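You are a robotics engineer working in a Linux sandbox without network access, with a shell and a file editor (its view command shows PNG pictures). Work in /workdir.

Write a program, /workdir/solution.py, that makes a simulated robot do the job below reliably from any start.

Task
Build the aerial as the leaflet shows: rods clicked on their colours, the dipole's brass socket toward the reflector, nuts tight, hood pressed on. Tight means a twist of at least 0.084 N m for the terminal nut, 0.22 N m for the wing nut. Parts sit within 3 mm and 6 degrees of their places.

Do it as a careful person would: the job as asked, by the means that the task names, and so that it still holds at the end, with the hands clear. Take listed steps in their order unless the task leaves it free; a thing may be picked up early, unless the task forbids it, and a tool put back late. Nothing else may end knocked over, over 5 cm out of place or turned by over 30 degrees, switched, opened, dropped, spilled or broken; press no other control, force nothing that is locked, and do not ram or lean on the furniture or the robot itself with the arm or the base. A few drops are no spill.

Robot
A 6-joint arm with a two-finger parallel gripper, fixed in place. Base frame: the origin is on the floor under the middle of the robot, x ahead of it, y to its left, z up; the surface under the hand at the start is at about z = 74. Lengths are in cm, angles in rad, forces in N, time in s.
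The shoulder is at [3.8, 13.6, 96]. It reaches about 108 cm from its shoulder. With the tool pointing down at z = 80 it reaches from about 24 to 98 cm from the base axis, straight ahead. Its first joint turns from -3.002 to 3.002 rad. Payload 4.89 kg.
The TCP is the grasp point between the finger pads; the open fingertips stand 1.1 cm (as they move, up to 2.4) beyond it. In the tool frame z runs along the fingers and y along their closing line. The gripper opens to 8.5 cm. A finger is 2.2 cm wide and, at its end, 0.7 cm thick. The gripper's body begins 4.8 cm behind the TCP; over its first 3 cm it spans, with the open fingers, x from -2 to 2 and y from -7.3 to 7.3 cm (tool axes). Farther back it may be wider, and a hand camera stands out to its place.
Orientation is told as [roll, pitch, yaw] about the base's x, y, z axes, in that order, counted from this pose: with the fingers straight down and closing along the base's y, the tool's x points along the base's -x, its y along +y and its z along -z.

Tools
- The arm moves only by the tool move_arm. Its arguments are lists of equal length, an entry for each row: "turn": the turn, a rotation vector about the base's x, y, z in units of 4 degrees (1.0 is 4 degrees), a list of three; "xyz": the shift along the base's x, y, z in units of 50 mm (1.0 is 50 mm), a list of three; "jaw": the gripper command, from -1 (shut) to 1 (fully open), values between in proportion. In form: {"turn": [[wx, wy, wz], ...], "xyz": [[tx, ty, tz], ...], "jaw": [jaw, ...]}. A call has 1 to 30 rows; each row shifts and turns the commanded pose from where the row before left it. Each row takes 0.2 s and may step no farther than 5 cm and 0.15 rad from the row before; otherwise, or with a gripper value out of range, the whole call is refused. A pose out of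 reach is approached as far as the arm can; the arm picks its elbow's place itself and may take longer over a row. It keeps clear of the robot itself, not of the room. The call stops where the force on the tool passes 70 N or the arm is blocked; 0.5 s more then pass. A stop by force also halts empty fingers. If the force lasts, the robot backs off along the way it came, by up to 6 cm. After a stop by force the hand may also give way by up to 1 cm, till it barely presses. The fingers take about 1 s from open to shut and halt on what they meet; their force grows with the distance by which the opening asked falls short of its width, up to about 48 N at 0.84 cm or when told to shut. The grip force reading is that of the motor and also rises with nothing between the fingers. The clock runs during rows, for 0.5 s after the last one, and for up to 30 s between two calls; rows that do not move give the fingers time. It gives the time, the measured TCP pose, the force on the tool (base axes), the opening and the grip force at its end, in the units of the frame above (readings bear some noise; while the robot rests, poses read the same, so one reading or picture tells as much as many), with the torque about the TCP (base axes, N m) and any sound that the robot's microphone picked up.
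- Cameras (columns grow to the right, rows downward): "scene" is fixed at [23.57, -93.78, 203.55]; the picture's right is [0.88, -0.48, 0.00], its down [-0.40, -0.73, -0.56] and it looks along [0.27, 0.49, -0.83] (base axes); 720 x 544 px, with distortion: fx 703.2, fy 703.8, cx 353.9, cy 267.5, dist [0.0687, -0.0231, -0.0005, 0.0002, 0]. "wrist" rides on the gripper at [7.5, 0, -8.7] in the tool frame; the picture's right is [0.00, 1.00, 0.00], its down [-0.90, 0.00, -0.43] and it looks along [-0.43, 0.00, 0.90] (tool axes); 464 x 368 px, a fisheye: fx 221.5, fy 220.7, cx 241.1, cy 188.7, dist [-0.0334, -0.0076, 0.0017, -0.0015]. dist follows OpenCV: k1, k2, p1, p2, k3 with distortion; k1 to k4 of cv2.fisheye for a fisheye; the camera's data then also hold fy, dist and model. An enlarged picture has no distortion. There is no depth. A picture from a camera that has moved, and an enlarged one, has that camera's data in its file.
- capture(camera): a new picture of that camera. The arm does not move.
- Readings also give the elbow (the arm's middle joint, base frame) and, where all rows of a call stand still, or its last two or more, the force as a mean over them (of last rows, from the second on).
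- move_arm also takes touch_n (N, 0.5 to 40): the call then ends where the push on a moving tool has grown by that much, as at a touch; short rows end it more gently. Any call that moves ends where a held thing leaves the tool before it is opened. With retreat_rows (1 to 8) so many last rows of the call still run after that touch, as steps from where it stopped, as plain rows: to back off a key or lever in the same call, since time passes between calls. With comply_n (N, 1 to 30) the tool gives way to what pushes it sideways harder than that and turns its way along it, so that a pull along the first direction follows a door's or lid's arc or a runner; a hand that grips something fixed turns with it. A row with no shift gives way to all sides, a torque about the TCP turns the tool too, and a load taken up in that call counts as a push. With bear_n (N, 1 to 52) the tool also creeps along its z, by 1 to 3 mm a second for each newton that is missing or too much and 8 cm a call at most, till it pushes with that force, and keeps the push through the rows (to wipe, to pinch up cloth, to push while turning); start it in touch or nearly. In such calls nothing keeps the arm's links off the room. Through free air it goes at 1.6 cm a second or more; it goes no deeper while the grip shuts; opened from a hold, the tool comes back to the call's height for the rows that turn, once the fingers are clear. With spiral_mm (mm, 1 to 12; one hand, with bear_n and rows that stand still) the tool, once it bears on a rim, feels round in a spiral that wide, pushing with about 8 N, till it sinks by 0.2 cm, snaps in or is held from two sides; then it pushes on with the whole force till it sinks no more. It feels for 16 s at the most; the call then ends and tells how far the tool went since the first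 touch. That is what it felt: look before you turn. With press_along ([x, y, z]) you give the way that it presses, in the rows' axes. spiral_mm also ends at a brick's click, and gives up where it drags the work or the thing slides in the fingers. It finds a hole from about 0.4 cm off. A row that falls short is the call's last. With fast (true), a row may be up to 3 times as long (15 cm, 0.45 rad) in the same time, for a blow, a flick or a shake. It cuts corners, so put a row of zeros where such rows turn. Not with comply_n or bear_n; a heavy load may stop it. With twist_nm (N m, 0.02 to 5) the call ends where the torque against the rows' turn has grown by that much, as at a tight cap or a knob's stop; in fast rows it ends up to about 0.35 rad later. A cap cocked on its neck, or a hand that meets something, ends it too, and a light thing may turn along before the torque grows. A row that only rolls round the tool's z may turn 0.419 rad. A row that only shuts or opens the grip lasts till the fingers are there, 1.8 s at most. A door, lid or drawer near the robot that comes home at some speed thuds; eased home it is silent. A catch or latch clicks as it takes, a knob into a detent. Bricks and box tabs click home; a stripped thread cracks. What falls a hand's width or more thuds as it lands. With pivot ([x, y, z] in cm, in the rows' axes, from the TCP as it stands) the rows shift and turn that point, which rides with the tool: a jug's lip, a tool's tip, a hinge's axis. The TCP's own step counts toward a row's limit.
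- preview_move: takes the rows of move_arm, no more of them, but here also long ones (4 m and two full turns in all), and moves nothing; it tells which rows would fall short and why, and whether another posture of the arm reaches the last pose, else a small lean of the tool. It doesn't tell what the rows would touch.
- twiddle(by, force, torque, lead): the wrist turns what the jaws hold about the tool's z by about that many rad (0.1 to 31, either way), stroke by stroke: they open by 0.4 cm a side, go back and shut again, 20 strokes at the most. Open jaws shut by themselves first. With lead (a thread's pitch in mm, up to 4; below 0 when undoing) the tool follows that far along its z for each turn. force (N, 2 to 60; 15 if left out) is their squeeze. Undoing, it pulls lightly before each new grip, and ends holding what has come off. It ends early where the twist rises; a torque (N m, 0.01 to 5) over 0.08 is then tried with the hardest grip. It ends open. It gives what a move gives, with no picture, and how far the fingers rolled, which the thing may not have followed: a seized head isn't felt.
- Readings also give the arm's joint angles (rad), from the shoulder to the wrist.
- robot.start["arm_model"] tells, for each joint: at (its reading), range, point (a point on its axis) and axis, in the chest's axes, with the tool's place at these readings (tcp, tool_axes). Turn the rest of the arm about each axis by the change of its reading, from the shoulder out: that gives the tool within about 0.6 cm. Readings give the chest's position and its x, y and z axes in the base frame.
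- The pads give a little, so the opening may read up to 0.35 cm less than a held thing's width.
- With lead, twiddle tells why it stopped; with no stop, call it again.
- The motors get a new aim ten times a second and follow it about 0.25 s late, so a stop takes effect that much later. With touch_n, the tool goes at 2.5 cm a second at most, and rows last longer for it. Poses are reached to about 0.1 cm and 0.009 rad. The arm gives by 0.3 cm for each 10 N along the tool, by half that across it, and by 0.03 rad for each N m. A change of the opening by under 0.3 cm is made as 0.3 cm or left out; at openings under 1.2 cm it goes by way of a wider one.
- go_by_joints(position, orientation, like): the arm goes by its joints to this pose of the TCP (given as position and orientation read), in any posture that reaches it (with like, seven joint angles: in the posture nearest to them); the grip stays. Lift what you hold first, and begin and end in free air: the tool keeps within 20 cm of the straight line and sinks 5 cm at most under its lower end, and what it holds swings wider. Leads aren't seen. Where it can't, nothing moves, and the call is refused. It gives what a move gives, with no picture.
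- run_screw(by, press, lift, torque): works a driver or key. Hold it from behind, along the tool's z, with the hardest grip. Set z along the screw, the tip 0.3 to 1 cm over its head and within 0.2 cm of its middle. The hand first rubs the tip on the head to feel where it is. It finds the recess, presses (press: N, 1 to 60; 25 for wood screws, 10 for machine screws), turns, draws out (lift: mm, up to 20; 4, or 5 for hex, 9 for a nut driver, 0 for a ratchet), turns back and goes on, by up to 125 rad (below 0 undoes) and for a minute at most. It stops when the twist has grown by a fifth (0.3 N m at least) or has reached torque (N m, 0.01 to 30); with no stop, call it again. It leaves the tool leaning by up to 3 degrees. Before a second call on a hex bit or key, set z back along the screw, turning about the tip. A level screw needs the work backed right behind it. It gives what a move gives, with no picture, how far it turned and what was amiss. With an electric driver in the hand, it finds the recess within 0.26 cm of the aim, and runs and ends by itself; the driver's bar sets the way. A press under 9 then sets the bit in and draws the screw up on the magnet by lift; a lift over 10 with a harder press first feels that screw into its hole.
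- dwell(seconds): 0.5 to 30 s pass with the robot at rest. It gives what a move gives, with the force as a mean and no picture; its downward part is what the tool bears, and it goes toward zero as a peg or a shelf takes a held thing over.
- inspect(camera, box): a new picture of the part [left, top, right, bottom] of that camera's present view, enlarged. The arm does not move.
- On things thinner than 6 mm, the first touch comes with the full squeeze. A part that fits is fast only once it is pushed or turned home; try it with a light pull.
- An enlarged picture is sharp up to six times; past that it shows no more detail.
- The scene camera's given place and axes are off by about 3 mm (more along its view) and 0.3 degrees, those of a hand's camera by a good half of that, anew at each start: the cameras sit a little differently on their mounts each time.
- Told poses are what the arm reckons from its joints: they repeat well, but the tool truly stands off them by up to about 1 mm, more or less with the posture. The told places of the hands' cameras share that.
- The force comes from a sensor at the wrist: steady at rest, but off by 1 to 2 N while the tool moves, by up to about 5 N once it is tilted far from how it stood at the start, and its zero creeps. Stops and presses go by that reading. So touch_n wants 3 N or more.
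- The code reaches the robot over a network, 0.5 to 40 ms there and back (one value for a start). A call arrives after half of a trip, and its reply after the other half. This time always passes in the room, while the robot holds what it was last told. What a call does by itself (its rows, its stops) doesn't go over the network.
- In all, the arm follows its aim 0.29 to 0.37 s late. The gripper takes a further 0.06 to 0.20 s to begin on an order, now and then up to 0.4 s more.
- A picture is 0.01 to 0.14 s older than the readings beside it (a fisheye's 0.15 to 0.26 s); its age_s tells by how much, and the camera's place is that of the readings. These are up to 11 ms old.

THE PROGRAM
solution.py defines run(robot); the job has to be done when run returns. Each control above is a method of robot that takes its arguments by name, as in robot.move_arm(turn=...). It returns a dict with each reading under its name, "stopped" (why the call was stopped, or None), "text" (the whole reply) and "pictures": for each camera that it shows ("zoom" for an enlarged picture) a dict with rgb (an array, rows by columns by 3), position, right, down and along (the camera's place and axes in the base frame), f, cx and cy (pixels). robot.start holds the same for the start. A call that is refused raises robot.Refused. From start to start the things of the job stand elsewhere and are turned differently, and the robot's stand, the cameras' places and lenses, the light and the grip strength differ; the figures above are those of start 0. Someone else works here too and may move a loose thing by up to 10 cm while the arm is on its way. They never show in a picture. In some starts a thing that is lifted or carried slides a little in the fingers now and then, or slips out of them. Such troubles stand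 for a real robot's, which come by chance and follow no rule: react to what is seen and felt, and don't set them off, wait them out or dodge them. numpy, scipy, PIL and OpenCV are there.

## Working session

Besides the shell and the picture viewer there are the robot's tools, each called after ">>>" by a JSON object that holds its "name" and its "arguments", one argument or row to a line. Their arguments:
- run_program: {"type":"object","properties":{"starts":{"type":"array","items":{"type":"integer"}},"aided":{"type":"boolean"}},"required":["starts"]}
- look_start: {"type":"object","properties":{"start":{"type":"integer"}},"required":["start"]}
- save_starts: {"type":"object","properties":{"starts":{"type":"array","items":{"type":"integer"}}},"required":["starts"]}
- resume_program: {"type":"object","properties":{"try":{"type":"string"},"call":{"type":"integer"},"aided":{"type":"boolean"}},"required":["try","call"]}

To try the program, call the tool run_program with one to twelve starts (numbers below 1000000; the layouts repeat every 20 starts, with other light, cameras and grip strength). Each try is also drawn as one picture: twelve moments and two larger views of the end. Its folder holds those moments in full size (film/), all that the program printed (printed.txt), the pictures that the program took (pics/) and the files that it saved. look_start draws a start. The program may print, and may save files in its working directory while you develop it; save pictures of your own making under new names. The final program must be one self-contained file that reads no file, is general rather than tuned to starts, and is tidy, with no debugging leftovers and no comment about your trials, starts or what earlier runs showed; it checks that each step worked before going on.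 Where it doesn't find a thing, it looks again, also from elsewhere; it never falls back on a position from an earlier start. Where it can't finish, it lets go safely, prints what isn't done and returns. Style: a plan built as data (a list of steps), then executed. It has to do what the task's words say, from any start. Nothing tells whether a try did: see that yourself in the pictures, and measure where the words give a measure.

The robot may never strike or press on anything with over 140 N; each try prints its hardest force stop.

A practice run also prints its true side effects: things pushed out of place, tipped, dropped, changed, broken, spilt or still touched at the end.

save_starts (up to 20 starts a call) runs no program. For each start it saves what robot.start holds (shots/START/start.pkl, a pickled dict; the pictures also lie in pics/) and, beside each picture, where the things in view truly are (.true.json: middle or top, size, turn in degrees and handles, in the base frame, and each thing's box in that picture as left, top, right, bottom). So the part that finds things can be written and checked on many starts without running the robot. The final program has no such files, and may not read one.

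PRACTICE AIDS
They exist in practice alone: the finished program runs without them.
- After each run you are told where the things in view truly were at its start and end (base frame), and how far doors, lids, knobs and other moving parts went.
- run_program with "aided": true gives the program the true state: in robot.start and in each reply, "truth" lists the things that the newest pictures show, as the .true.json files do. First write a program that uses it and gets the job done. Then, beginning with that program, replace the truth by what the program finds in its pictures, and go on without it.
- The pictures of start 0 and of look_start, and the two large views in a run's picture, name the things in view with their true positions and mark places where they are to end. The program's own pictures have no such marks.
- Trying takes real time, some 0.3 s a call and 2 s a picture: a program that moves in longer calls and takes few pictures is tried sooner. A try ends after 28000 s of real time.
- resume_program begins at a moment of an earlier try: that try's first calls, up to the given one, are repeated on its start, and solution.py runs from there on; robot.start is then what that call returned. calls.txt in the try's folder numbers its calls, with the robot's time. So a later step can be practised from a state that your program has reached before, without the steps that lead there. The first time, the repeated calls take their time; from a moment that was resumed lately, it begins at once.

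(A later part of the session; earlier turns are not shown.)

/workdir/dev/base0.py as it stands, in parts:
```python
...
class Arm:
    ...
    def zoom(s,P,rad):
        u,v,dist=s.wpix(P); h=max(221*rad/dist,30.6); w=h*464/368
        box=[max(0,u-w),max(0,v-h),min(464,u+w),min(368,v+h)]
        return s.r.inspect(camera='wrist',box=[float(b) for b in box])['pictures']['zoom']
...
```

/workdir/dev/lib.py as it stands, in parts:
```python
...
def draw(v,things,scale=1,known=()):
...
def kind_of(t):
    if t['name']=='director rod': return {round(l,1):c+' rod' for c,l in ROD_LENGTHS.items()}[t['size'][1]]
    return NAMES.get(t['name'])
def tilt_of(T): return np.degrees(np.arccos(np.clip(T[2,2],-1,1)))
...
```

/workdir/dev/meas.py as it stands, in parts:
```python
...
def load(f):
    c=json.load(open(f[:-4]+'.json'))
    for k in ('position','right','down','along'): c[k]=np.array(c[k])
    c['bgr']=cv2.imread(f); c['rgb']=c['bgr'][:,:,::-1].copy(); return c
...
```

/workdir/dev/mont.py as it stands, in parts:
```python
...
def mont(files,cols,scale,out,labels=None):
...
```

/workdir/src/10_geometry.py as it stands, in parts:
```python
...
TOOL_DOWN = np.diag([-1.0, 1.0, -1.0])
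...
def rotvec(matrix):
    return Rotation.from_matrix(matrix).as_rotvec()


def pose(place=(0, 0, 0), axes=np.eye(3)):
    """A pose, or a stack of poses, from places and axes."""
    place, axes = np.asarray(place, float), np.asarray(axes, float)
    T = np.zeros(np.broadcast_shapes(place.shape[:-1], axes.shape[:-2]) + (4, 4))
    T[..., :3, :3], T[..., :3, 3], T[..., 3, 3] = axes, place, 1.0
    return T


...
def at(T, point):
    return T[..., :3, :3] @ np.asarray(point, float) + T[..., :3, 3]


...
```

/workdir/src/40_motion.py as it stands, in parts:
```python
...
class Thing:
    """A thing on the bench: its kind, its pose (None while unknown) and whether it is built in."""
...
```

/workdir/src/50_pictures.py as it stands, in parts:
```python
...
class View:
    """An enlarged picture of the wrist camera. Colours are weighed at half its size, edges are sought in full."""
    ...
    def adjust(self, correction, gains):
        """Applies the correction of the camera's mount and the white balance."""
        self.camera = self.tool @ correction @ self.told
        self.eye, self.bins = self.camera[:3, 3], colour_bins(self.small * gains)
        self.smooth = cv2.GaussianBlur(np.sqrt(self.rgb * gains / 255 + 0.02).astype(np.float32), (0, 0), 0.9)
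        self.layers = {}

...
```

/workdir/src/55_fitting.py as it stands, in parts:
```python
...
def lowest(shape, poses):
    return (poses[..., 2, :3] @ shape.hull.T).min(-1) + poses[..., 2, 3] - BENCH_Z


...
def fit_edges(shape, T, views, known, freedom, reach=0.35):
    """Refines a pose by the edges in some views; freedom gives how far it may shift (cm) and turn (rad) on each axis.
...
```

```bash
cd /workdir && cat src/60_eyes.py dev/collect.py dev/lib.py dev/last.sh dev/mont.py dev/t5.py; ls runs
```

```text
# ---------------------------------------------------------------- looking

PLAN_AXIS = np.arange(-170.0, 171.0)
PLAN = np.stack([*np.meshgrid(PLAN_AXIS, PLAN_AXIS), np.full((len(PLAN_AXIS),) * 2, BENCH_Z)], -1)


def greenish(rgb):
    shades = np.log(rgb + 4.0)
    over_red, over_blue = shades[..., 1] - shades[..., 0], shades[..., 1] - shades[..., 2]
    return (over_red > 0.2) & (over_red < 0.75) & (over_blue > -0.03) & (over_red + 2 * over_blue > 0.38) & (rgb[..., 1] > 35)


def green_plan(picture):
    """A picture as a plan of the bench's level: 1 where it shows green, below 0 where it doesn't, 0 outside it."""
    local = carry(inv(camera_of(picture)), PLAN)
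    flat = local[..., :2] / np.maximum(local[..., 2:], 1e-3)
    square = np.minimum(np.square(flat).sum(-1, keepdims=True), 1.5)
    stretch = 1 + np.polyval([*picture.get("dist", (0, 0))[1::-1], 0], square)
    pixels = np.clip(flat * stretch * picture["f"] + [picture["cx"], picture["cy"]], -9, 9999)
    green = greenish(cv2.GaussianBlur(picture["rgb"], (0, 0), 1.2)).astype(np.float32)
    return cv2.remap(1.4 * green - 0.4, pixels.astype(np.float32), None, cv2.INTER_LINEAR)


def bench_in(pictures):
    """The bench's pose, with y pointing away from the robot; None if too little of it shows."""
    plans = np.array([green_plan(picture) for picture in pictures])
    plan = np.where(plans.max(0) > 0, plans.max(0), plans.min(0))
    best, found = 0.4, None
    for axes in rot(np.radians(np.arange(-180.0, 0))[:, None] * Z):
        places = PLAN @ axes.T
        askew = cv2.remap(plan, (places[..., :2] - PLAN_AXIS[0]).astype(np.float32), None, cv2.INTER_LINEAR)
        cover = cv2.blur(askew, tuple(int(n) for n in 2 * BENCH_HALF), borderType=cv2.BORDER_CONSTANT)
        if cover.max() > best:
            best, found = cover.max(), pose(places.reshape(-1, 3)[cover.argmax()], axes)
    if found is not None and inv(found)[1, 3] > 0:
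        found = found @ pose(axes=rot(np.pi * Z))
    return found


SIGHTS = unit([(-0.09, 0.45, 1), (-0.58, 0, 1), (-0.09, -0.45, 1)])
SURVEY_FLOOR = 102.5
FOUND = 0.2


class Eyes:
    """Finds things with the wrist camera and keeps their poses in the room up to date."""

    def __init__(self, robot, arm, room):
        self.robot, self.arm, self.room = robot, arm, room
        self.lens = robot.start["pictures"]["wrist"]
        self.mount = inv(arm.tool) @ camera_of(self.lens)
        self.correction, self.gains = pose(), np.ones(3)
        self.dice = np.random.default_rng(1)

    def known(self, *skip):
        return [self.room.bench] + self.room.others(*skip)

    def view(self, target, radius):
        """An enlarged picture of what lies within a radius of the target."""
        local = at(inv(self.arm.tool @ self.mount), target)
        angle = np.arctan2(np.hypot(*local[:2]), local[2])
        angle *= 1 + np.polyval([*self.lens["dist"][::-1], 0], angle ** 2)
        half = np.clip(self.lens["f"] * np.arctan(radius / np.linalg.norm(local)), 39, 130)
        middle = np.array([self.lens["cx"], self.lens["cy"]]) + self.lens["f"] * angle * unit(local[:2])
        middle = np.clip(middle, half, np.array(self.lens["rgb"].shape[1::-1]) - half)
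        reply = self.robot.inspect(camera="wrist", box=np.r_[middle - half, middle + half].tolist())
        view = View(reply["pictures"]["zoom"], self.arm.tool, self.arm.opening)
        view.adjust(self.correction, self.gains)
        return view

    def stances(self, target, sights, yaws, tilts, distances):
        """Sets of tool poses, each set with one orientation, that have the target in these sights; and how awkward each is."""
        outward = target - self.room.linkage.base
        yaw, tilt, distance = np.array(list(itertools.product(yaws, np.radians(tilts), distances))).T[..., None]
        azimuth = np.arctan2(outward[1], outward[0])
        axes = rot(azimuth * Z) @ rot(-tilt * Y) @ rot(yaw * Z) @ TOOL_DOWN
        places = target - (distance[..., None] * sights + self.mount[:3, 3]) @ np.swapaxes(axes, 1, 2)
        return pose(places, axes[:, None]), (0.1 * np.abs(yaw - yaws[0]) + 0.4 * np.abs(tilt) + 0.6 * np.log(distance))[:, 0]

    def find_bench(self):
        picture = self.robot.start["pictures"]["scene"]
        for _ in range(3):
            self.room.bench.pose = bench_in([picture])
            if self.room.bench.pose is not None:
                return picture
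            inward = unit((self.room.linkage.base - self.arm.aim[:3, 3]) * [1, 1, 0])
            self.arm.move(shifted(self.arm.aim, 5 * inward + 8 * Z), rest=2)
            picture = self.robot.capture(camera="scene")["pictures"]["scene"]
        raise Setback("the bench is not to be seen")

    def overview(self, yaw):
        """Views of the whole bench, taken from above everything on it."""
        targets = [(x, -18, 0) for x in np.linspace(-50, 50, 5)] + [(x, 14, 0) for x in np.linspace(50, -50, 5)]
        targets = carry(self.room.bench.pose, targets)
        first = np.linalg.norm(targets - self.arm.aim[:3, 3], axis=1).argmin()
        self.arm.jaw, views, balls = 1.0, [], hand_balls(FULL_OPENING)
        self.arm.travel(self.room.raised(self.arm.aim, SURVEY_FLOOR - BENCH_Z, FULL_OPENING, None))
        for target in np.roll(targets, -first, 0):
            tools, costs = self.stances(target, unit([(-0.14, 0, 1)]), [yaw, 0.0], range(-20, 50, 10), (42, 48, 56))
            tools = tools[:, 0]
            high = (carry(tools, balls[:, :3])[..., 2] - balls[:, 3]).min(-1) > SURVEY_FLOOR
            costs[~high | (self.room.gap(tools, FULL_OPENING) < 2.5)] = np.inf
            if np.isfinite(costs.min()):
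                self.arm.travel(tools[costs.argmin()])
                views.append(self.view(target, 26))
        return views

    def begin(self):
        """Finds the bench, the light and the things."""
        scene = self.find_bench()
        views = self.overview(0.0)
        refined = bench_in([scene] + [view.picture for view in views])
        self.room.bench.pose = self.room.bench.pose if refined is None else refined
        pixels = np.concatenate([view.small[self.room.inland(view.floor()) > 2] for view in views])
        self.gains = PALETTE["bench"][0] / np.median(pixels[greenish(pixels)], 0)
        for view in views:
            view.adjust(self.correction, self.gains)
        self.identify(views)

    def survey(self):
        """Looks over the whole bench again, with the camera turned another way."""
        self.identify(self.overview(self.dice.uniform(-1.2, 1.2)))

    def search(self, thing, views):
        return Search(thing, views, self.known(thing), self.dice)

    def gone(self, thing, views):
        quality, seen = self.search(thing, views).quality(thing.pose)
        return seen > 0.6 and quality < 0

    def identify(self, views):
        """Seeks each thing that has no pose yet or is no longer where it was; doubtful finds get a second search."""
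        loose = [t for t in self.room.things.values() if not t.built]
        for thing in [t for t in loose if t.pose is not None and self.gone(t, views)]:
            thing.pose = None
        sought = [t for t in loose if t.pose is None]
        for _ in range(2):
            doubtful = []
            for thing in sought:
                search = self.search(thing, views)
                T = search.run(lambda places: (self.room.inland(places) > -2) & thing.possible(places), thing.guesses())
                quality, seen = (0, 0) if T is None else search.quality(T)
                thing.pose = T if quality > FOUND and seen > 0.4 else None
                doubtful += [thing] * int(quality < 0.5)
            sought = doubtful

    def calibrate(self):
        """Sees the jig from several sides, which gives both its pose and how the camera sits on its mount."""
        jig, views = self.room.things["jig"], []
        for yaw, x in ((-1.6, 14.0), (0.0, 2.0), (1.6, 8.0)):
            target = at(jig.pose, (x, 0, BOOM_TOP))
            tools, costs = self.stances(target, SIGHTS, [yaw, 0.7 * yaw, 0.4 * yaw], (0, 15, 30), (19, 24))
            costs[self.room.gap(tools, FULL_OPENING).min(-1) < 2.5] = np.inf
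            for tool in tools[costs.argmin()] if np.isfinite(costs.min()) else []:
                self.arm.travel(tool)
                views += [self.view(target, 10), self.view(target, 5)]
        self.correction = fit_mount(jig, views, self.known(jig), self.gains)

    def viewpoints(self, thing, yaw):
        """Three tool poses from which as much as may be of a thing shows."""
        target, shape = thing.middle(), thing.shape
        yaws = wrap(yaw + np.radians([0, 45, -45, 90, -90, 135, -135]))
        tools, costs = self.stances(target, SIGHTS, yaws, (0, 15, 30, 45), (21, 26, 33))
        marks = carry(thing.pose, shape.skin[self.dice.permutation(len(shape.skin))[:50], :3]) + 0.2 * Z
        near = [t for t in self.room.others(thing) if t.distance(target[None], 20)[0] < 20]
        best, chosen = np.inf, None
        for i in np.argsort(costs):
            if costs[i] < best and self.room.gap(tools[i], FULL_OPENING).min() > 2.2:
                hidden = [np.any([t.shape.hides(carry(inv(t.pose), marks), at(inv(t.pose), eye)) for t in near], 0)
                          for eye in at(tools[i], self.mount[:3, 3])]
                best, chosen = min((best, chosen), (costs[i] + 1.5 * np.mean(hidden), i), key=lambda pair: pair[0])
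        if chosen is None:
            raise Setback("the %s can't be seen from near by" % thing.name)
        return tools[chosen]

    def follow(self, things, views):
        """Seeks near by those of the things that the views show to have moved."""
        for thing in [t for t in things if not t.built and t.pose is not None and self.gone(t, views)]:
            search, before = self.search(thing, views), thing.middle()
            T = search.run(lambda places: np.linalg.norm(places - before, axis=-1) < 14 + thing.shape.radius)
            thing.pose = T if T is not None and search.quality(T)[0] > FOUND + 0.1 else None

    def study(self, thing, yaw=0.0):
        """Measures a thing's pose from close by; tells whether it was there to be measured."""
        before, wide, close = thing.middle(), [], []
        self.arm.jaw = 1.0
        tools = self.viewpoints(thing, yaw)
        for tool in tools if gap(self.arm.aim, tools[0])[0] < gap(self.arm.aim, tools[-1])[0] else tools[::-1]:
            self.arm.travel(tool)
            wide.append(self.view(before, max(11, thing.shape.radius + 2)))
            close.append(self.view(before, min(thing.shape.radius + 1.6, 4.8)))
        self.follow([thing] + self.room.others(thing), wide)
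        if thing.pose is None or np.linalg.norm(thing.middle() - before) > 1.5:
            return False
        views = close + wide * (thing.shape.radius > 4)
        search = self.search(thing, views)
        T = search.run(lambda places: np.linalg.norm(places - before, axis=-1) < 3 + 0.3 * thing.shape.radius, [thing.pose], 2000)
        T, edges = fit_edges(thing.shape, T, views, self.known(thing), [0.3] * 3 + [0.15] * 3)
        thing.pose = self.right_way_round(thing, T, search, close)
        self.last = dict(views=views, quality=search.quality(thing.pose), edges=edges)
        if search.quality(thing.pose)[0] < FOUND or edges < 0.25:
            thing.missed.append(before)
            thing.pose = None
        return thing.pose is not None and np.linalg.norm(thing.middle() - before) < 1.5

    @staticmethod
    def right_way_round(thing, T, search, views):
        """Tells apart the poses of a thing that have almost the same outline."""
        if thing.kind == "dipole":
            twins = np.array([T, T @ pose(axes=rot(np.pi * Z))])
            return twins[search.weigh(twins)[0].argmax()]
        if thing.kind == "nut":
            T = turned(T, np.pi * T[:3, 0], at(T, thing.shape.middle)) if knurl_lead(T, views) < 0 else T
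            level = unit(np.cross(Z, T[:3, 2])) if abs(T[2, 2]) < 0.95 else T[:3, 1]
            return pose(T[:3, 3], np.c_[np.cross(level, T[:3, 2]), level, T[:3, 2]])
        return T
import pickle,time
ORDER=['jig','leaflet','board','long batten','short batten','dipole']+[c+' rod' for c in ROD_LENGTHS]+['reflector','hood','balun','nut 1','nut 2','wing nut']
def run(robot):
    meta=[]; truth={}; tag=['survey']
    room=Room(Linkage(robot.start),{n:Thing(n,'nut' if n.startswith('nut') else n) for n in ORDER}); a=Arm(robot,room); E=Eyes(robot,a,room)
    insp=robot.inspect
    def inspect(**k):
        r=insp(**k); meta.append(dict(tag=tag[0],tool=a.tool,opening=a.opening))
        for t in r.get('truth',[]):
            if 'size' in t: truth[(t['name'],*t['centre'])]=t
        return r
    class R: pass
    E.robot=R(); E.robot.inspect=inspect
    E.begin(); first={n:t.pose for n,t in room.things.items()}; print('missing',[n for n,p in first.items() if p is None],'t',a.reply['t'])
    room.things['jig'].built=True
    tag[0]=('calib',0); E.calibrate(); e=E.mount[:3,3]
    print('mount',(at(E.correction,e)-e).round(2),np.degrees(rotvec(E.correction[:3,:3])).round(2),'jig z',room.things['jig'].pose[2,3].round(2))
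    parts=sorted([t for t in room.others() if t.kind not in FLAT],key=lambda t:at(inv(room.bench.pose),t.middle())[0])
    for t in parts:
        for k in range(2):
            tag[0]=(t.name,k)
            try:
                if E.study(t): break
            except Setback as s: print(t.name,s); break
            print(t.name,'again',t.pose is not None)
            if t.pose is None: break
    pickle.dump(dict(meta=meta,truth=list(truth.values()),C=E.correction,gains=E.gains,bench=room.bench.pose,first=first,poses={n:t.pose for n,t in room.things.items()}),open('meta2.pkl','wb'))
import os; os.environ["OMP_NUM_THREADS"]=os.environ["OPENBLAS_NUM_THREADS"]="1"
import glob,pickle,json,time,sys,os
sys.path.insert(0,'/workdir/dev')
exec(''.join(open(f).read()+'\n\n' for f in sorted(glob.glob('/workdir/src/*.py'))))
from mont import mont
import meas
def loadset(run):
    d=pickle.load(open(run+'/meta.pkl','rb')); F=sorted(glob.glob(run+'/pics/*zoom.png'),key=lambda f:int(os.path.basename(f).split('_')[0]))
    d['views']=[View(meas.load(f),m['tool'],m['opening']) for f,m in zip(F,d['meta'])]
    for v,m in zip(d['views'],d['meta']): v.tag=m['tag']
    px=np.concatenate([v.small.reshape(-1,3)[::7] for v in d['views'] if v.tag=='survey' or v.tag[0]=='wide']).astype(float)
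    L=np.log(px+4); a=L[:,1]-L[:,0]; b=L[:,1]-L[:,2]; m=(a>.22)&(b>-.02)&(a+2*b>.4)&(a<.7)
    d['gains']=np.array(PALETTE['bench'][0])/np.median(px[m],0)
    for v in d['views']: v.adjust(pose(),d['gains'])
    return d
def draw(v,things,scale=1,known=()):
    im=cv2.resize(v.rgb[...,::-1].copy(),None,fx=scale,fy=scale,interpolation=cv2.INTER_CUBIC)
    im=(255*(im/255.)**.75).astype(np.uint8)
    for t in things:
        if t.pose is None: continue
        dep=v.expect([k for k in list(things)+list(known) if k is not t and k.pose is not None])[0].ravel()
        P,n,w=contour(t.shape,t.pose,v,dep)
        for p,ww in zip(v.project(P)[0],w): cv2.circle(im,tuple(int(x) for x in (p+.5)*scale-.5+.5),1 if scale>1 else 0,(255,0,255) if ww>.3 else (255,255,0),-1)
    return im
NAMES={'reflector bar':'reflector','balun board':'balun','wing nut':'wing nut','folded dipole':'dipole','terminal nut':'nut','weather hood':'hood','narrow board':'board','short batten':'short batten','long batten':'long batten','leaflet':'leaflet'}
def kind_of(t):
    if t['name']=='director rod': return {round(l,1):c+' rod' for c,l in ROD_LENGTHS.items()}[t['size'][1]]
    return NAMES.get(t['name'])
def tilt_of(T): return np.degrees(np.arccos(np.clip(T[2,2],-1,1)))
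ORDER=['jig','leaflet','board','long batten','short batten','dipole']+[c+' rod' for c in ROD_LENGTHS]+['reflector','hood','balun','nut','nut','wing nut']
def surveyed(run,quiet=True):
    d=loadset(run); V=[v for v in d['views'] if v.tag=='survey']; n=int(run.split('start')[1])%20
    B=Thing('bench'); B.pose=bench_in([pickle.load(open(f'/workdir/shots/{n}/start.pkl','rb'))['pictures']['scene']]+[v.picture for v in V])
    dice=np.random.default_rng(0); known=[B]
    allowed=lambda P:(BENCH_HALF-np.abs(carry(inv(B.pose),P)[...,:2])).min(-1)>0
    for k in ORDER:
        t0=time.time(); th=Thing(k); S=Search(th,V,known,dice); T=S.run(allowed)
        if T is None: print(k,'none'); continue
        th.pose=T; q=S.quality(T); known.append(th)
        tr=sorted([t for t in d['truth'] if kind_of(t)==k],key=lambda t:np.linalg.norm(t['centre']-th.middle())); th.truth=tr[0] if tr else None
        bad=tr and (np.linalg.norm(th.middle()-tr[0]['centre'])>.7+(k=='leaflet') or abs(tilt_of(T)-tr[0]['tilt'])>15)
        if bad or not quiet: print('%-13s q %.2f seen %.1f tilt %3.0f lift %.1f t %.1f'%(k,*q,tilt_of(T),lowest(th.shape,T),time.time()-t0),(th.middle()-tr[0]['centre']).round(1) if tr else th.middle().round(1),tr[0]['tilt'] if tr else '')
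    d['known']=known; return d
def fitted(run):
    d=loadset(run); f=pickle.load(open(run+'/fit.pkl','rb')); d['known']=[]; d['C']=f['C']
    for k,T,tr in f['known']:
        th=Thing(k); th.pose=T; th.truth=tr; d['known'].append(th)
    for v in d['views']: v.adjust(f['C'],d['gains'])
    return d
def asmeas(v): return dict(position=v.eye,right=v.camera[:3,0],down=v.camera[:3,1],along=v.camera[:3,2],f=v.f,cx=v.centre[0],cy=v.centre[1],bgr=v.rgb[...,::-1].copy())
def closeups(d,name,which='tight',k=0):
    i=[i for i,t in enumerate(d['parts']) if kind_of(t)==name][k]
    return [v for v in d['views'] if v.tag==(which,i)],d['parts'][i]
#!/bin/bash
# montage of the zoom pictures of the newest run: last.sh cols scale [first count]
R=$(ls -d runs/* | tail -1); F=($(ls $R/pics/*zoom.png)); echo $R ${#F[@]} pics; tail -1 $R/calls.txt
python3 dev/mont.py tmp/m1.png $1 $2 ${F[@]:${3:-0}:${4:-99}}
import cv2,sys,numpy as np
def mont(files,cols,scale,out,labels=None):
    ims=[]
    for i,f in enumerate(files):
        im=cv2.imread(f) if isinstance(f,str) else f
        im=cv2.resize(im,None,fx=scale,fy=scale,interpolation=cv2.INTER_AREA if scale<1 else cv2.INTER_CUBIC)
        lab=labels[i] if labels else (f.split('/')[-3]+'/'+f.split('/')[-1] if isinstance(f,str) and f.count('/')>1 else str(i))
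        cv2.putText(im,lab,(3,14),0,0.45,(0,255,255),1)
        ims.append(im)
    h=max(i.shape[0] for i in ims);w=max(i.shape[1] for i in ims)
    rows=(len(ims)+cols-1)//cols
    M=np.zeros((rows*h,cols*w,3),np.uint8)
    for i,im in enumerate(ims):
        M[i//cols*h:i//cols*h+im.shape[0],i%cols*w:i%cols*w+im.shape[1]]=im
    cv2.imwrite(out,M)
if __name__=='__main__':
    mont(sys.argv[4:],int(sys.argv[2]),float(sys.argv[3]),sys.argv[1])
# close-up search + edge fit for each part, constrained to the true tilt; saves poses
exec(open('/workdir/dev/lib.py').read())
for run in sys.argv[1:]:
    d=fitted(run); dice=np.random.default_rng(0); out=[]
    fixed=[k for k in d['known'] if k.kind in FLAT+('bench',)]
    for i,t in enumerate(d['parts']):
        k=kind_of(t)
        V=[v for v in d['views'] if v.tag!='survey' and v.tag[1]==i]
        if not k or k in FLAT or len(V)<6: continue
        th=Thing(k); oth=fixed+[x for x in d['known'] if x not in fixed and x.truth and np.linalg.norm(x.middle()-x.truth['centre'])<1 and x.truth['centre']!=t['centre']]
        S=Search(th,V,oth,dice); sc=S.score
        S.score=lambda P,n=None:sc(P,n)-.1*np.maximum(np.abs(np.degrees(np.arccos(P[:,2,2].clip(-1,1)))-t['tilt'])-12,0)
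        T=S.run(lambda P:np.linalg.norm((P-t['centre'])[:,:2],axis=-1)<4)
        if T is None: continue
        T2,sh=fit_edges(th.shape,T,V,oth,[.3]*3+[.15]*3); th.pose=T2
        print('%-11s q %.2f share %.2f tilt %3.0f/%3.0f lift %.2f moved %.2f %.1f'%(k,S.quality(T2)[0],sh,tilt_of(T2),t['tilt'],lowest(th.shape,T2),gap(T,T2)[0],np.degrees(gap(T,T2)[1])),(th.middle()-t['centre']).round(2))
        out.append((i,k,T2))
    pickle.dump(out,open(run+'/close.pkl','wb'))
002_start1
003_start0
004_start0
005_start0
006_start0
007_start0
008_start0
009_start0
010_start0
011_start0
012_start0
013_start0
014_start0
015_start0
016_start0
017_start0
018_start14
018_start5
019_start20
019_start21
019_start22
019_start23
019_start24
019_start26
019_start27
019_start28
019_start29
019_start30
019_start31
019_start32
020_start31
```

View /workdir/start0/pics/000_scene.png

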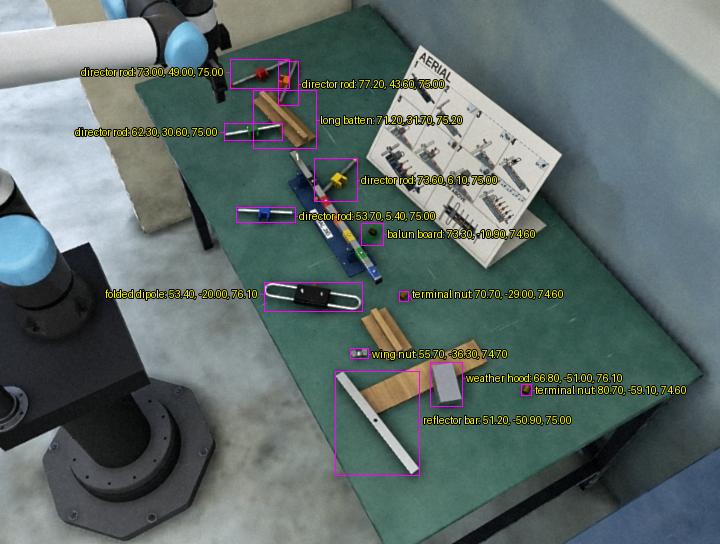

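```bash
cd /workdir && sed -i 's/E.robot=R(); E.robot.inspect=inspect/E.robot=R(); E.robot.inspect=inspect; E.robot.start=robot.start; E.robot.capture=robot.capture/' dev/collect.py && cat src/*.py dev/collect.py > solution.py
```

```text
(no output)
```

>>> {"name": "run_program", "arguments": {
  "starts": [31,20],
  "aided": true
}}

```text
start 31: the program crashed; ended at 70 s after 57 calls; force stops 0; side effects: none; picture: runs/021_start31/film.png
truly, at the start (base frame, cm): 
truly, at the end (base frame, cm): 
missing ['blue rod'] t 24.8
mount [-0.07  0.12  0.06] [ 0.01 -0.09  0.08] jig z 74.01
Traceback (most recent call last):
  File "solution.py", line 1221, in run
    if E.study(t): break
       ~~~~~~~^^^
  File "solution.py", line 1177, in study
    views = close + wide * (thing.shape.radius > 4)
                    ~~~~~^~~~~~~~~~~~~~~~~~~~~~~~~~
TypeError: can't multiply sequence by non-int of type 'numpy.bool'

start 20: the program crashed; ended at 70 s after 57 calls; force stops 0; side effects: none; picture: runs/021_start20/film.png
truly, at the start (base frame, cm): reflector bar middle [51.2, -50.9, 75.0], turned -173.0 degrees; balun board middle [73.3, -10.9, 74.6], turned -63.0 degrees; wing nut middle [55.7, -36.3, 74.7], turned 161.0 degrees; folded dipole middle [53.4, -20.0, 76.1], turned -129.0 degrees; terminal nut middle [80.7, -59.1, 74.6], turned -151.0 degrees; terminal nut middle [70.7, -29.0, 74.6], turned -158.0 degrees; weather hood middle [66.8, -51.0, 76.1], turned 162.0 degrees; director rod middle [73.0, 49.0, 75.0], turned 93.0 degrees; director rod middle [77.2, 43.6, 75.0], turned 49.0 degrees; director rod middle [73.6, 6.1, 75.0], turned 92.0 degrees; director rod middle [62.3, 30.6, 75.0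], turned 163.0 degrees; director rod middle [53.7, 5.4, 75.0], turned 56.0 degrees; short batten middle [62.8, -35.0, 75.2], turned -90.0 degrees
truly, at the end (base frame, cm): reflector bar middle [51.2, -50.9, 75.0], turned -173.0 degrees; balun board middle [73.3, -10.9, 74.6], turned -63.0 degrees; wing nut middle [55.7, -36.3, 74.7], turned 161.0 degrees; folded dipole middle [53.4, -20.0, 76.1], turned -129.0 degrees; terminal nut middle [80.7, -59.1, 74.6], turned -151.0 degrees; terminal nut middle [70.7, -29.0, 74.6], turned -158.0 degrees; weather hood middle [66.8, -51.0, 76.1], turned 162.0 degrees; director rod middle [73.0, 49.0, 75.0], turned 93.0 degrees; director rod middle [77.2, 43.6, 75.0], turned 49.0 degrees; director rod middle [73.6, 6.1, 75.0], turned 92.0 degrees; director rod middle [62.3, 30.6, 75.0], turned 163.0 degrees; long batten middle [71.2, 31.7, 75.2], turned -82.0 degrees
missing [] t 24.2
mount [ 0.05 -0.11 -0.2 ] [ 0.09 -0.01  0.  ] jig z 73.98
Traceback (most recent call last):
  File "solution.py", line 1221, in run
    if E.study(t): break
       ~~~~~~~^^^
  File "solution.py", line 1177, in study
    views = close + wide * (thing.shape.radius > 4)
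                    ~~~~~^~~~~~~~~~~~~~~~~~~~~~~~~~
TypeError: can't multiply sequence by non-int of type 'numpy.bool'
```

```bash
cd /workdir && sed -i 's/views = close + wide \* (thing.shape.radius > 4)/views = close + wide if thing.shape.radius > 4 else close/' src/60_eyes.py && cat src/*.py dev/collect.py > solution.py
```

```text
(no output)
```

>>> {"name": "run_program", "arguments": {
  "starts": [31,20],
  "aided": true
}}

```text
start 31: the program crashed; ended at 76 s after 66 calls; force stops 0; side effects: none; picture: runs/022_start31/film.png
truly, at the start (base frame, cm): 
truly, at the end (base frame, cm): 
missing [] t 24.5
mount [-0.07  0.12  0.03] [ 0.   -0.12  0.03] jig z 74.01
Traceback (most recent call last):
  File "solution.py", line 1221, in run
    if E.study(t): break
       ~~~~~~~^^^
  File "solution.py", line 1167, in study
    before, wide, close = thing.middle(), [], []
                          ~~~~~~~~~~~~^^
  File "solution.py", line 494, in middle
    return at(self.pose, self.shape.middle)
  File "solution.py", line 53, in at
    return T[..., :3, :3] @ np.asarray(point, float) + T[..., :3, 3]
           ~^^^^^^^^^^^^^
TypeError: 'NoneType' object is not subscriptable

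start 20: the program ran to its end; ended at 155 s after 168 calls; force stops 0; side effects: none; picture: runs/022_start20/film.png
truly, at the start (base frame, cm): reflector bar middle [51.2, -50.9, 75.0], turned -173.0 degrees; balun board middle [73.3, -10.9, 74.6], turned -63.0 degrees; wing nut middle [55.7, -36.3, 74.7], turned 161.0 degrees; folded dipole middle [53.4, -20.0, 76.1], turned -129.0 degrees; terminal nut middle [80.7, -59.1, 74.6], turned -151.0 degrees; terminal nut middle [70.7, -29.0, 74.6], turned -158.0 degrees; weather hood middle [66.8, -51.0, 76.1], turned 162.0 degrees; director rod middle [73.0, 49.0, 75.0], turned 93.0 degrees; director rod middle [77.2, 43.6, 75.0], turned 49.0 degrees; director rod middle [73.6, 6.1, 75.0], turned 92.0 degrees; director rod middle [62.3, 30.6, 75.0], turned 163.0 degrees; director rod middle [53.7, 5.4, 75.0], turned 56.0 degrees; short batten middle [62.8, -35.0, 75.2], turned -90.0 degrees
truly, at the end (base frame, cm): reflector bar middle [51.2, -50.9, 75.0], turned -173.0 degrees; balun board middle [73.3, -10.9, 74.6], turned -63.0 degrees; folded dipole middle [53.4, -20.0, 76.1], turned -129.0 degrees; terminal nut middle [80.7, -59.1, 74.6], turned -151.0 degrees; terminal nut middle [70.7, -29.0, 74.6], turned -158.0 degrees; weather hood middle [66.8, -51.0, 76.1], turned 162.0 degrees; director rod middle [73.0, 49.0, 75.0], turned 93.0 degrees; director rod middle [77.2, 43.6, 75.0], turned 49.0 degrees; director rod middle [73.6, 6.1, 75.0], turned 92.0 degrees; director rod middle [62.3, 30.6, 75.0], turned 163.0 degrees; director rod middle [53.7, 5.4, 75.0], turned 56.0 degrees; narrow board middle [64.2, -47.2, 74.4], turned -93.0 degrees; short batten middle [62.8, -35.0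, 75.2], turned -90.0 degrees; leaflet middle [96.2, -9.2, 87.3], turned -80.0 degrees
missing [] t 24.2
mount [ 0.06 -0.1  -0.18] [ 0.12 -0.02 -0.08] jig z 73.98
wing nut there is no free way
nut 2 again True
hood again True
```

```bash
cd /workdir && python3 - <<'E'
s=open('dev/collect.py').read()
s=s.replace("        for k in range(2):\n","        for k in range(2):\n            if t.pose is None: print(t.name,'lost'); break\n")
open('dev/collect.py','w').write(s)
E
cat >> dev/lib.py <<'E'
def load2(run):
    d=pickle.load(open(run+'/meta2.pkl','rb')); F=sorted(glob.glob(run+'/pics/*zoom.png'),key=lambda f:int(os.path.basename(f).split('_')[0]))
    d['views']=[View(meas.load(f),m['tool'],m['opening']) for f,m in zip(F,d['meta'])]
    for v,m in zip(d['views'],d['meta']): v.tag=m['tag']; v.adjust(d['C'],d['gains'])
    d['B']=Thing('bench'); d['B'].pose=d['bench']; d['things']={}
    for n,T in d['poses'].items():
        th=Thing(n,'nut' if n.startswith('nut') else n); th.pose=T; d['things'][n]=th
    return d
def truth_of(d,th,T=None):
    T=th.pose if T is None else T
    tr=[t for t in d['truth'] if kind_of(t)==th.kind]
    if not tr or T is None: return None
    return min(tr,key=lambda t:np.linalg.norm(t['centre']-at(T,th.shape.middle)))
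E
cat > dev/t7.py <<'E'
exec(open('/workdir/dev/lib.py').read())
for run in sys.argv[1:]:
    d=pickle.load(open(run+'/meta2.pkl','rb')); print(run)
    for n,T in d['poses'].items():
        th=Thing(n,'nut' if n.startswith('nut') else n); s='%-12s'%n
        for P in (d['first'][n],T):
            tr=truth_of(d,th,P)
            if P is None: s+=' NONE'; continue
            if tr is None: s+=' -'; continue
            s+=' | %s tilt %3.0f/%3.0f lift %.2f'%(' '.join('%5.2f'%x for x in at(P,th.shape.middle)-tr['centre']),tilt_of(P),tr['tilt'],lowest(th.shape,P))
        print(s)
E
timeout 100 python3 dev/t7.py runs/022_start20
```

```text
runs/022_start20
jig          - -
leaflet      | -0.66 -0.74  0.01 tilt   0/  0 lift 0.00 | -0.66 -0.74  0.01 tilt   0/  0 lift 0.00
board        |  0.03  0.46  0.00 tilt   0/  0 lift 0.00 |  0.03  0.46  0.00 tilt   0/  0 lift 0.00
long batten  | -0.38  0.55  0.00 tilt   0/  0 lift 0.00 | -0.38  0.55  0.00 tilt   0/  0 lift 0.00
short batten | -0.07  0.23  0.00 tilt   0/  0 lift 0.00 | -0.07  0.23  0.00 tilt   0/  0 lift 0.00
dipole       | -0.77 -0.23  0.10 tilt 177/  0 lift 0.03 |  0.00  0.39 -0.09 tilt 178/  0 lift -0.16
red rod      | -0.25  0.23  0.00 tilt  90/ 90 lift 0.00 | -0.29  0.12 -0.01 tilt  88/ 90 lift -0.05
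orange rod   | -0.21  0.43  0.10 tilt  93/ 90 lift 0.00 | -0.23  0.13  0.07 tilt  89/ 90 lift 0.03
yellow rod   | -0.14  0.52  0.00 tilt  90/ 90 lift 0.00 | -0.20  0.31 -0.02 tilt  89/ 90 lift -0.06
green rod    | -0.33  0.32  0.18 tilt  90/ 90 lift 0.18 | -0.28  0.21  0.07 tilt  87/ 90 lift -0.05
blue rod     | -0.20  0.43  0.49 tilt 108/ 90 lift 0.03 | -0.15  0.34  0.11 tilt  85/ 90 lift -0.03
reflector    |  0.03  0.21  0.00 tilt 180/  0 lift 0.00 |  0.09  0.49 -0.03 tilt   1/  0 lift -0.05
hood         |  0.01  0.09  0.36 tilt  96/ 10 lift 0.21 |  0.08  0.40 -0.02 tilt 170/ 10 lift -0.05
balun        | -0.09  0.55  0.05 tilt   0/  0 lift 0.00 | -0.15  0.37  0.04 tilt   0/  0 lift -0.02
nut 1        |  0.06  0.71  0.16 tilt  86/ 90 lift 0.08 | -0.02  0.45 -0.14 tilt  90/ 90 lift -0.17
nut 2        | -0.05  0.57  0.05 tilt  90/ 90 lift 0.02 | -7.97 -10.61  0.44 tilt  49/ 90 lift 0.00
wing nut     | 51.08 42.29  0.37 tilt  35/ 90 lift 0.00 | 51.08 42.29  0.37 tilt  35/ 90 lift 0.00
```

```bash
cd /workdir && cat > dev/t8.py <<'E'
exec(open('/workdir/dev/lib.py').read())
d=load2(sys.argv[1]); V=[v for v in d['views'] if v.tag[0]==sys.argv[2]]
sel=eval(sys.argv[3]) if len(sys.argv)>3 else range(len(V))
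T=[t for t in d['things'].values() if t.pose is not None]
mont([draw(V[i],T) for i in sel],3,1,'/workdir/tmp/m1.png')
print(len(V)); 
for i in sel: print(V[i].tool[:3,3].round(1), np.degrees(Rotation.from_matrix(V[i].tool[:3,:3]@TOOL_DOWN).as_euler('xyz')).round(0))
E
timeout 100 python3 dev/t8.py runs/022_start20 calib "[1,3,5,7,9,11,13,15,17]"
```

```text
18
[ 57.4 -13.   88.6] [   0.    0. -100.]
[66.4 -6.4 87.8] [   0.    0. -100.]
[ 72.7 -15.7  88.6] [   0.    0. -100.]
[72.4 -4.1 88.6] [-0. -0.  3.]
[63.9  3.2 87.7] [-0. -0.  3.]
[71.5 11.4 88.6] [-0. -0.  3.]
[74.   3.2 88.6] [-0.  0. 89.]
[66.1 -4.7 87.8] [-0.  0. 89.]
[58.5  3.4 88.6] [-0.  0. 89.]
```

View /workdir/tmp/m1.png

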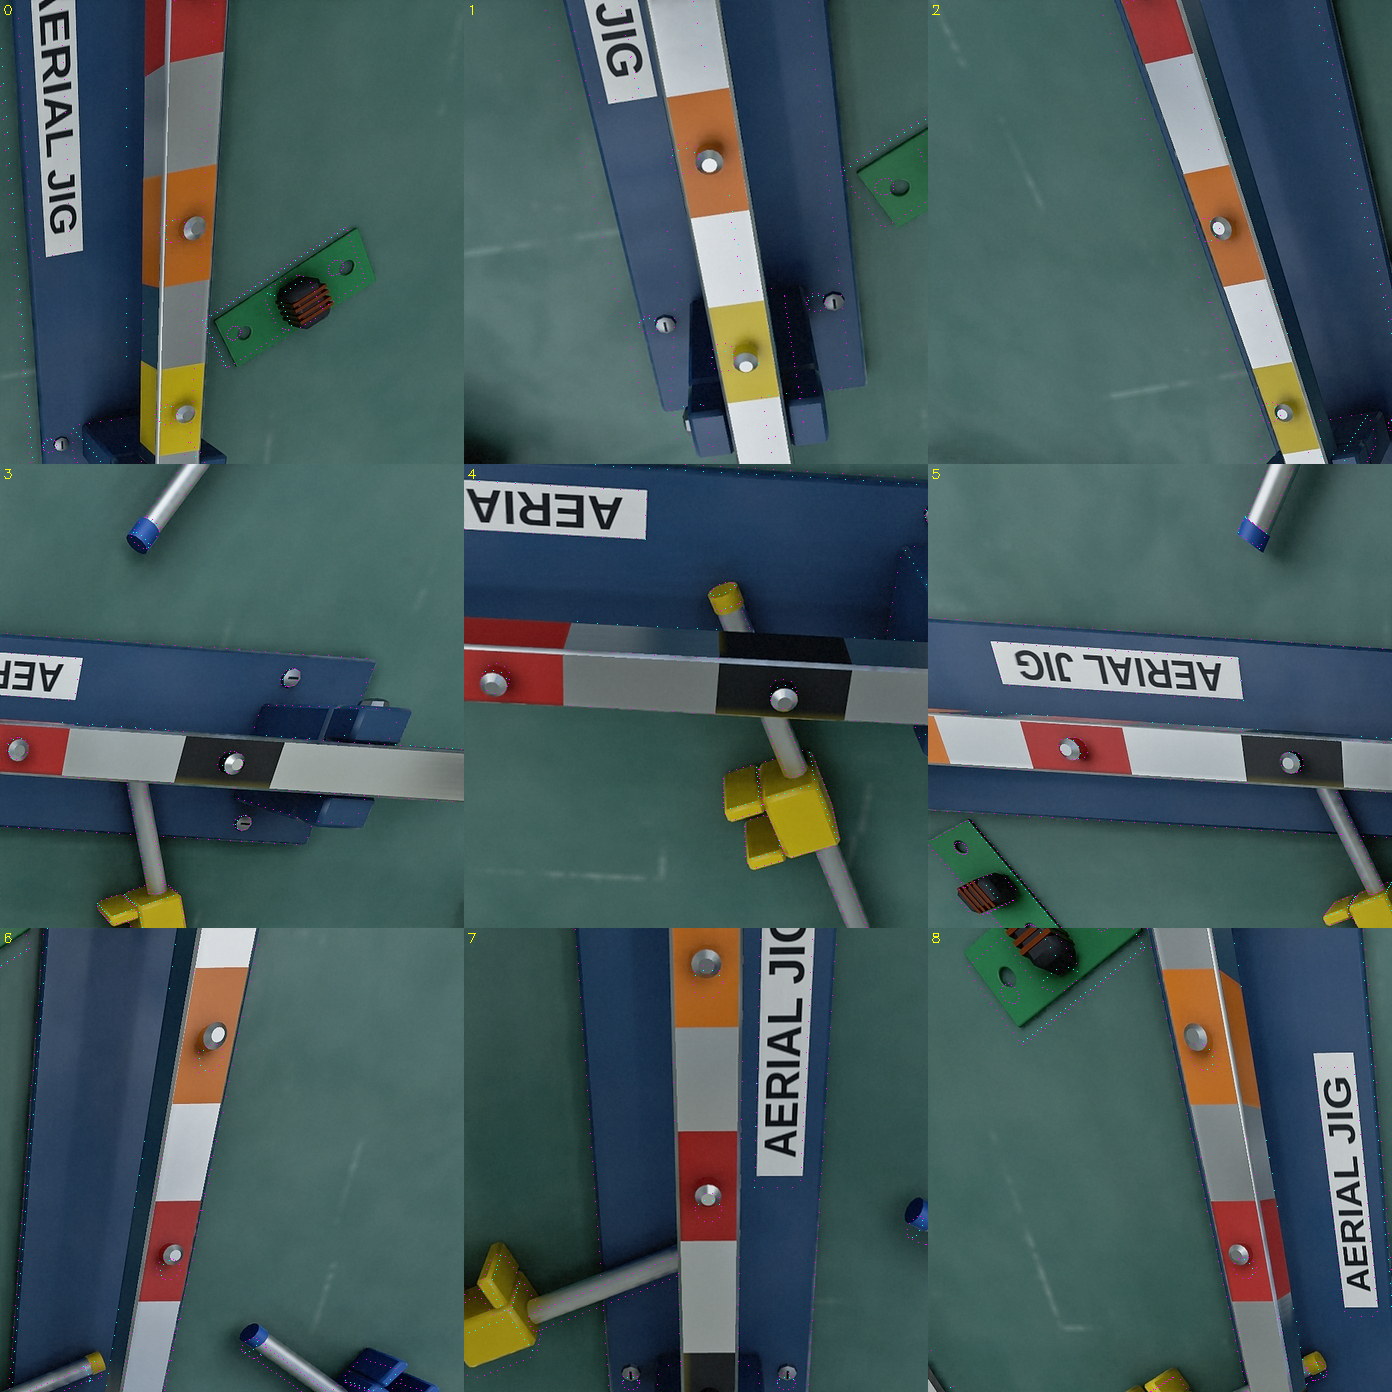

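```bash
cd /workdir && cat > dev/t9.py <<'E'
exec(open('/workdir/dev/lib.py').read())
d=load2(sys.argv[1]); V=[v for v in d['views'] if v.tag[0]=='calib']
jig=d['things']['jig']; known=[d['B']]+[t for t in d['things'].values() if t.pose is not None and t is not jig]
print(d['C'].round(4)); print(jig.pose.round(3)); print(V[0].told.round(3))
for i in range(0,len(V),2):
    T,sh=fit_edges(jig.shape,jig.pose,V[i:i+2],known,[.5,.5,.5,.0005,.0005,.02])
    tgt=at(jig.pose,(8,0,6)); 
    print(i,(at(T,(8,0,6))-tgt).round(2),round(sh,2),np.degrees(rotvec(T[:3,:3]@jig.pose[:3,:3].T)).round(2),V[i].f,V[i+1].f)
mont([draw(V[i],[jig],2,known)[100:800,100:800] for i in (1,13,17,9)],2,1,'/workdir/tmp/m1.png')
E
timeout 100 python3 dev/t9.py runs/022_start20
```

```text
[[ 1.000e+00  1.400e-03 -3.000e-04  5.860e-02]
 [-1.400e-03  1.000e+00 -2.000e-03 -1.050e-01]
 [ 3.000e-04  2.000e-03  1.000e+00 -1.808e-01]
 [ 0.000e+00  0.000e+00  0.000e+00  1.000e+00]]
[[-2.0000e-03  1.0000e+00  0.0000e+00  6.6120e+01]
 [-1.0000e+00 -2.0000e-03 -0.0000e+00  5.2800e+00]
 [-0.0000e+00 -0.0000e+00  1.0000e+00  7.3979e+01]
 [ 0.0000e+00  0.0000e+00  0.0000e+00  1.0000e+00]]
[[ 1.000e-03 -9.030e-01 -4.300e-01  7.593e+00]
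 [ 1.000e+00  1.000e-03  0.000e+00  9.100e-02]
 [ 0.000e+00 -4.300e-01  9.030e-01 -8.555e+00]
 [ 0.000e+00  0.000e+00  0.000e+00  1.000e+00]]
0 [-0.08 -0.01  0.03] 0.24 [-0.    0.01  0.11] 194.0 546.8
2 [ 0.09 -0.08  0.06] 0.14 [ 0.    0.01 -0.43] 372.4 838.5
4 [ 0.32 -0.04  0.13] 0.34 [0.   0.   0.09] 194.7 540.9
6 [0.01 0.03 0.02] 0.51 [ 0.    0.02 -0.08] 194.5 537.1
8 [-0.01  0.    0.04] 0.63 [-0.01  0.   -0.03] 371.8 837.5
10 [-0.02 -0.08 -0.13] 0.54 [-0.01  0.04  0.09] 194.6 540.5
12 [-0.17 -0.16 -0.6 ] 0.52 [ 0.01 -0.03  0.11] 194.5 542.5
14 [-0.05 -0.05 -0.35] 0.48 [-0.02  0.03 -0.12] 372.5 838.5
16 [ 0.03 -0.18 -0.13] 0.48 [-0.    0.03  0.21] 194.9 545.2
```

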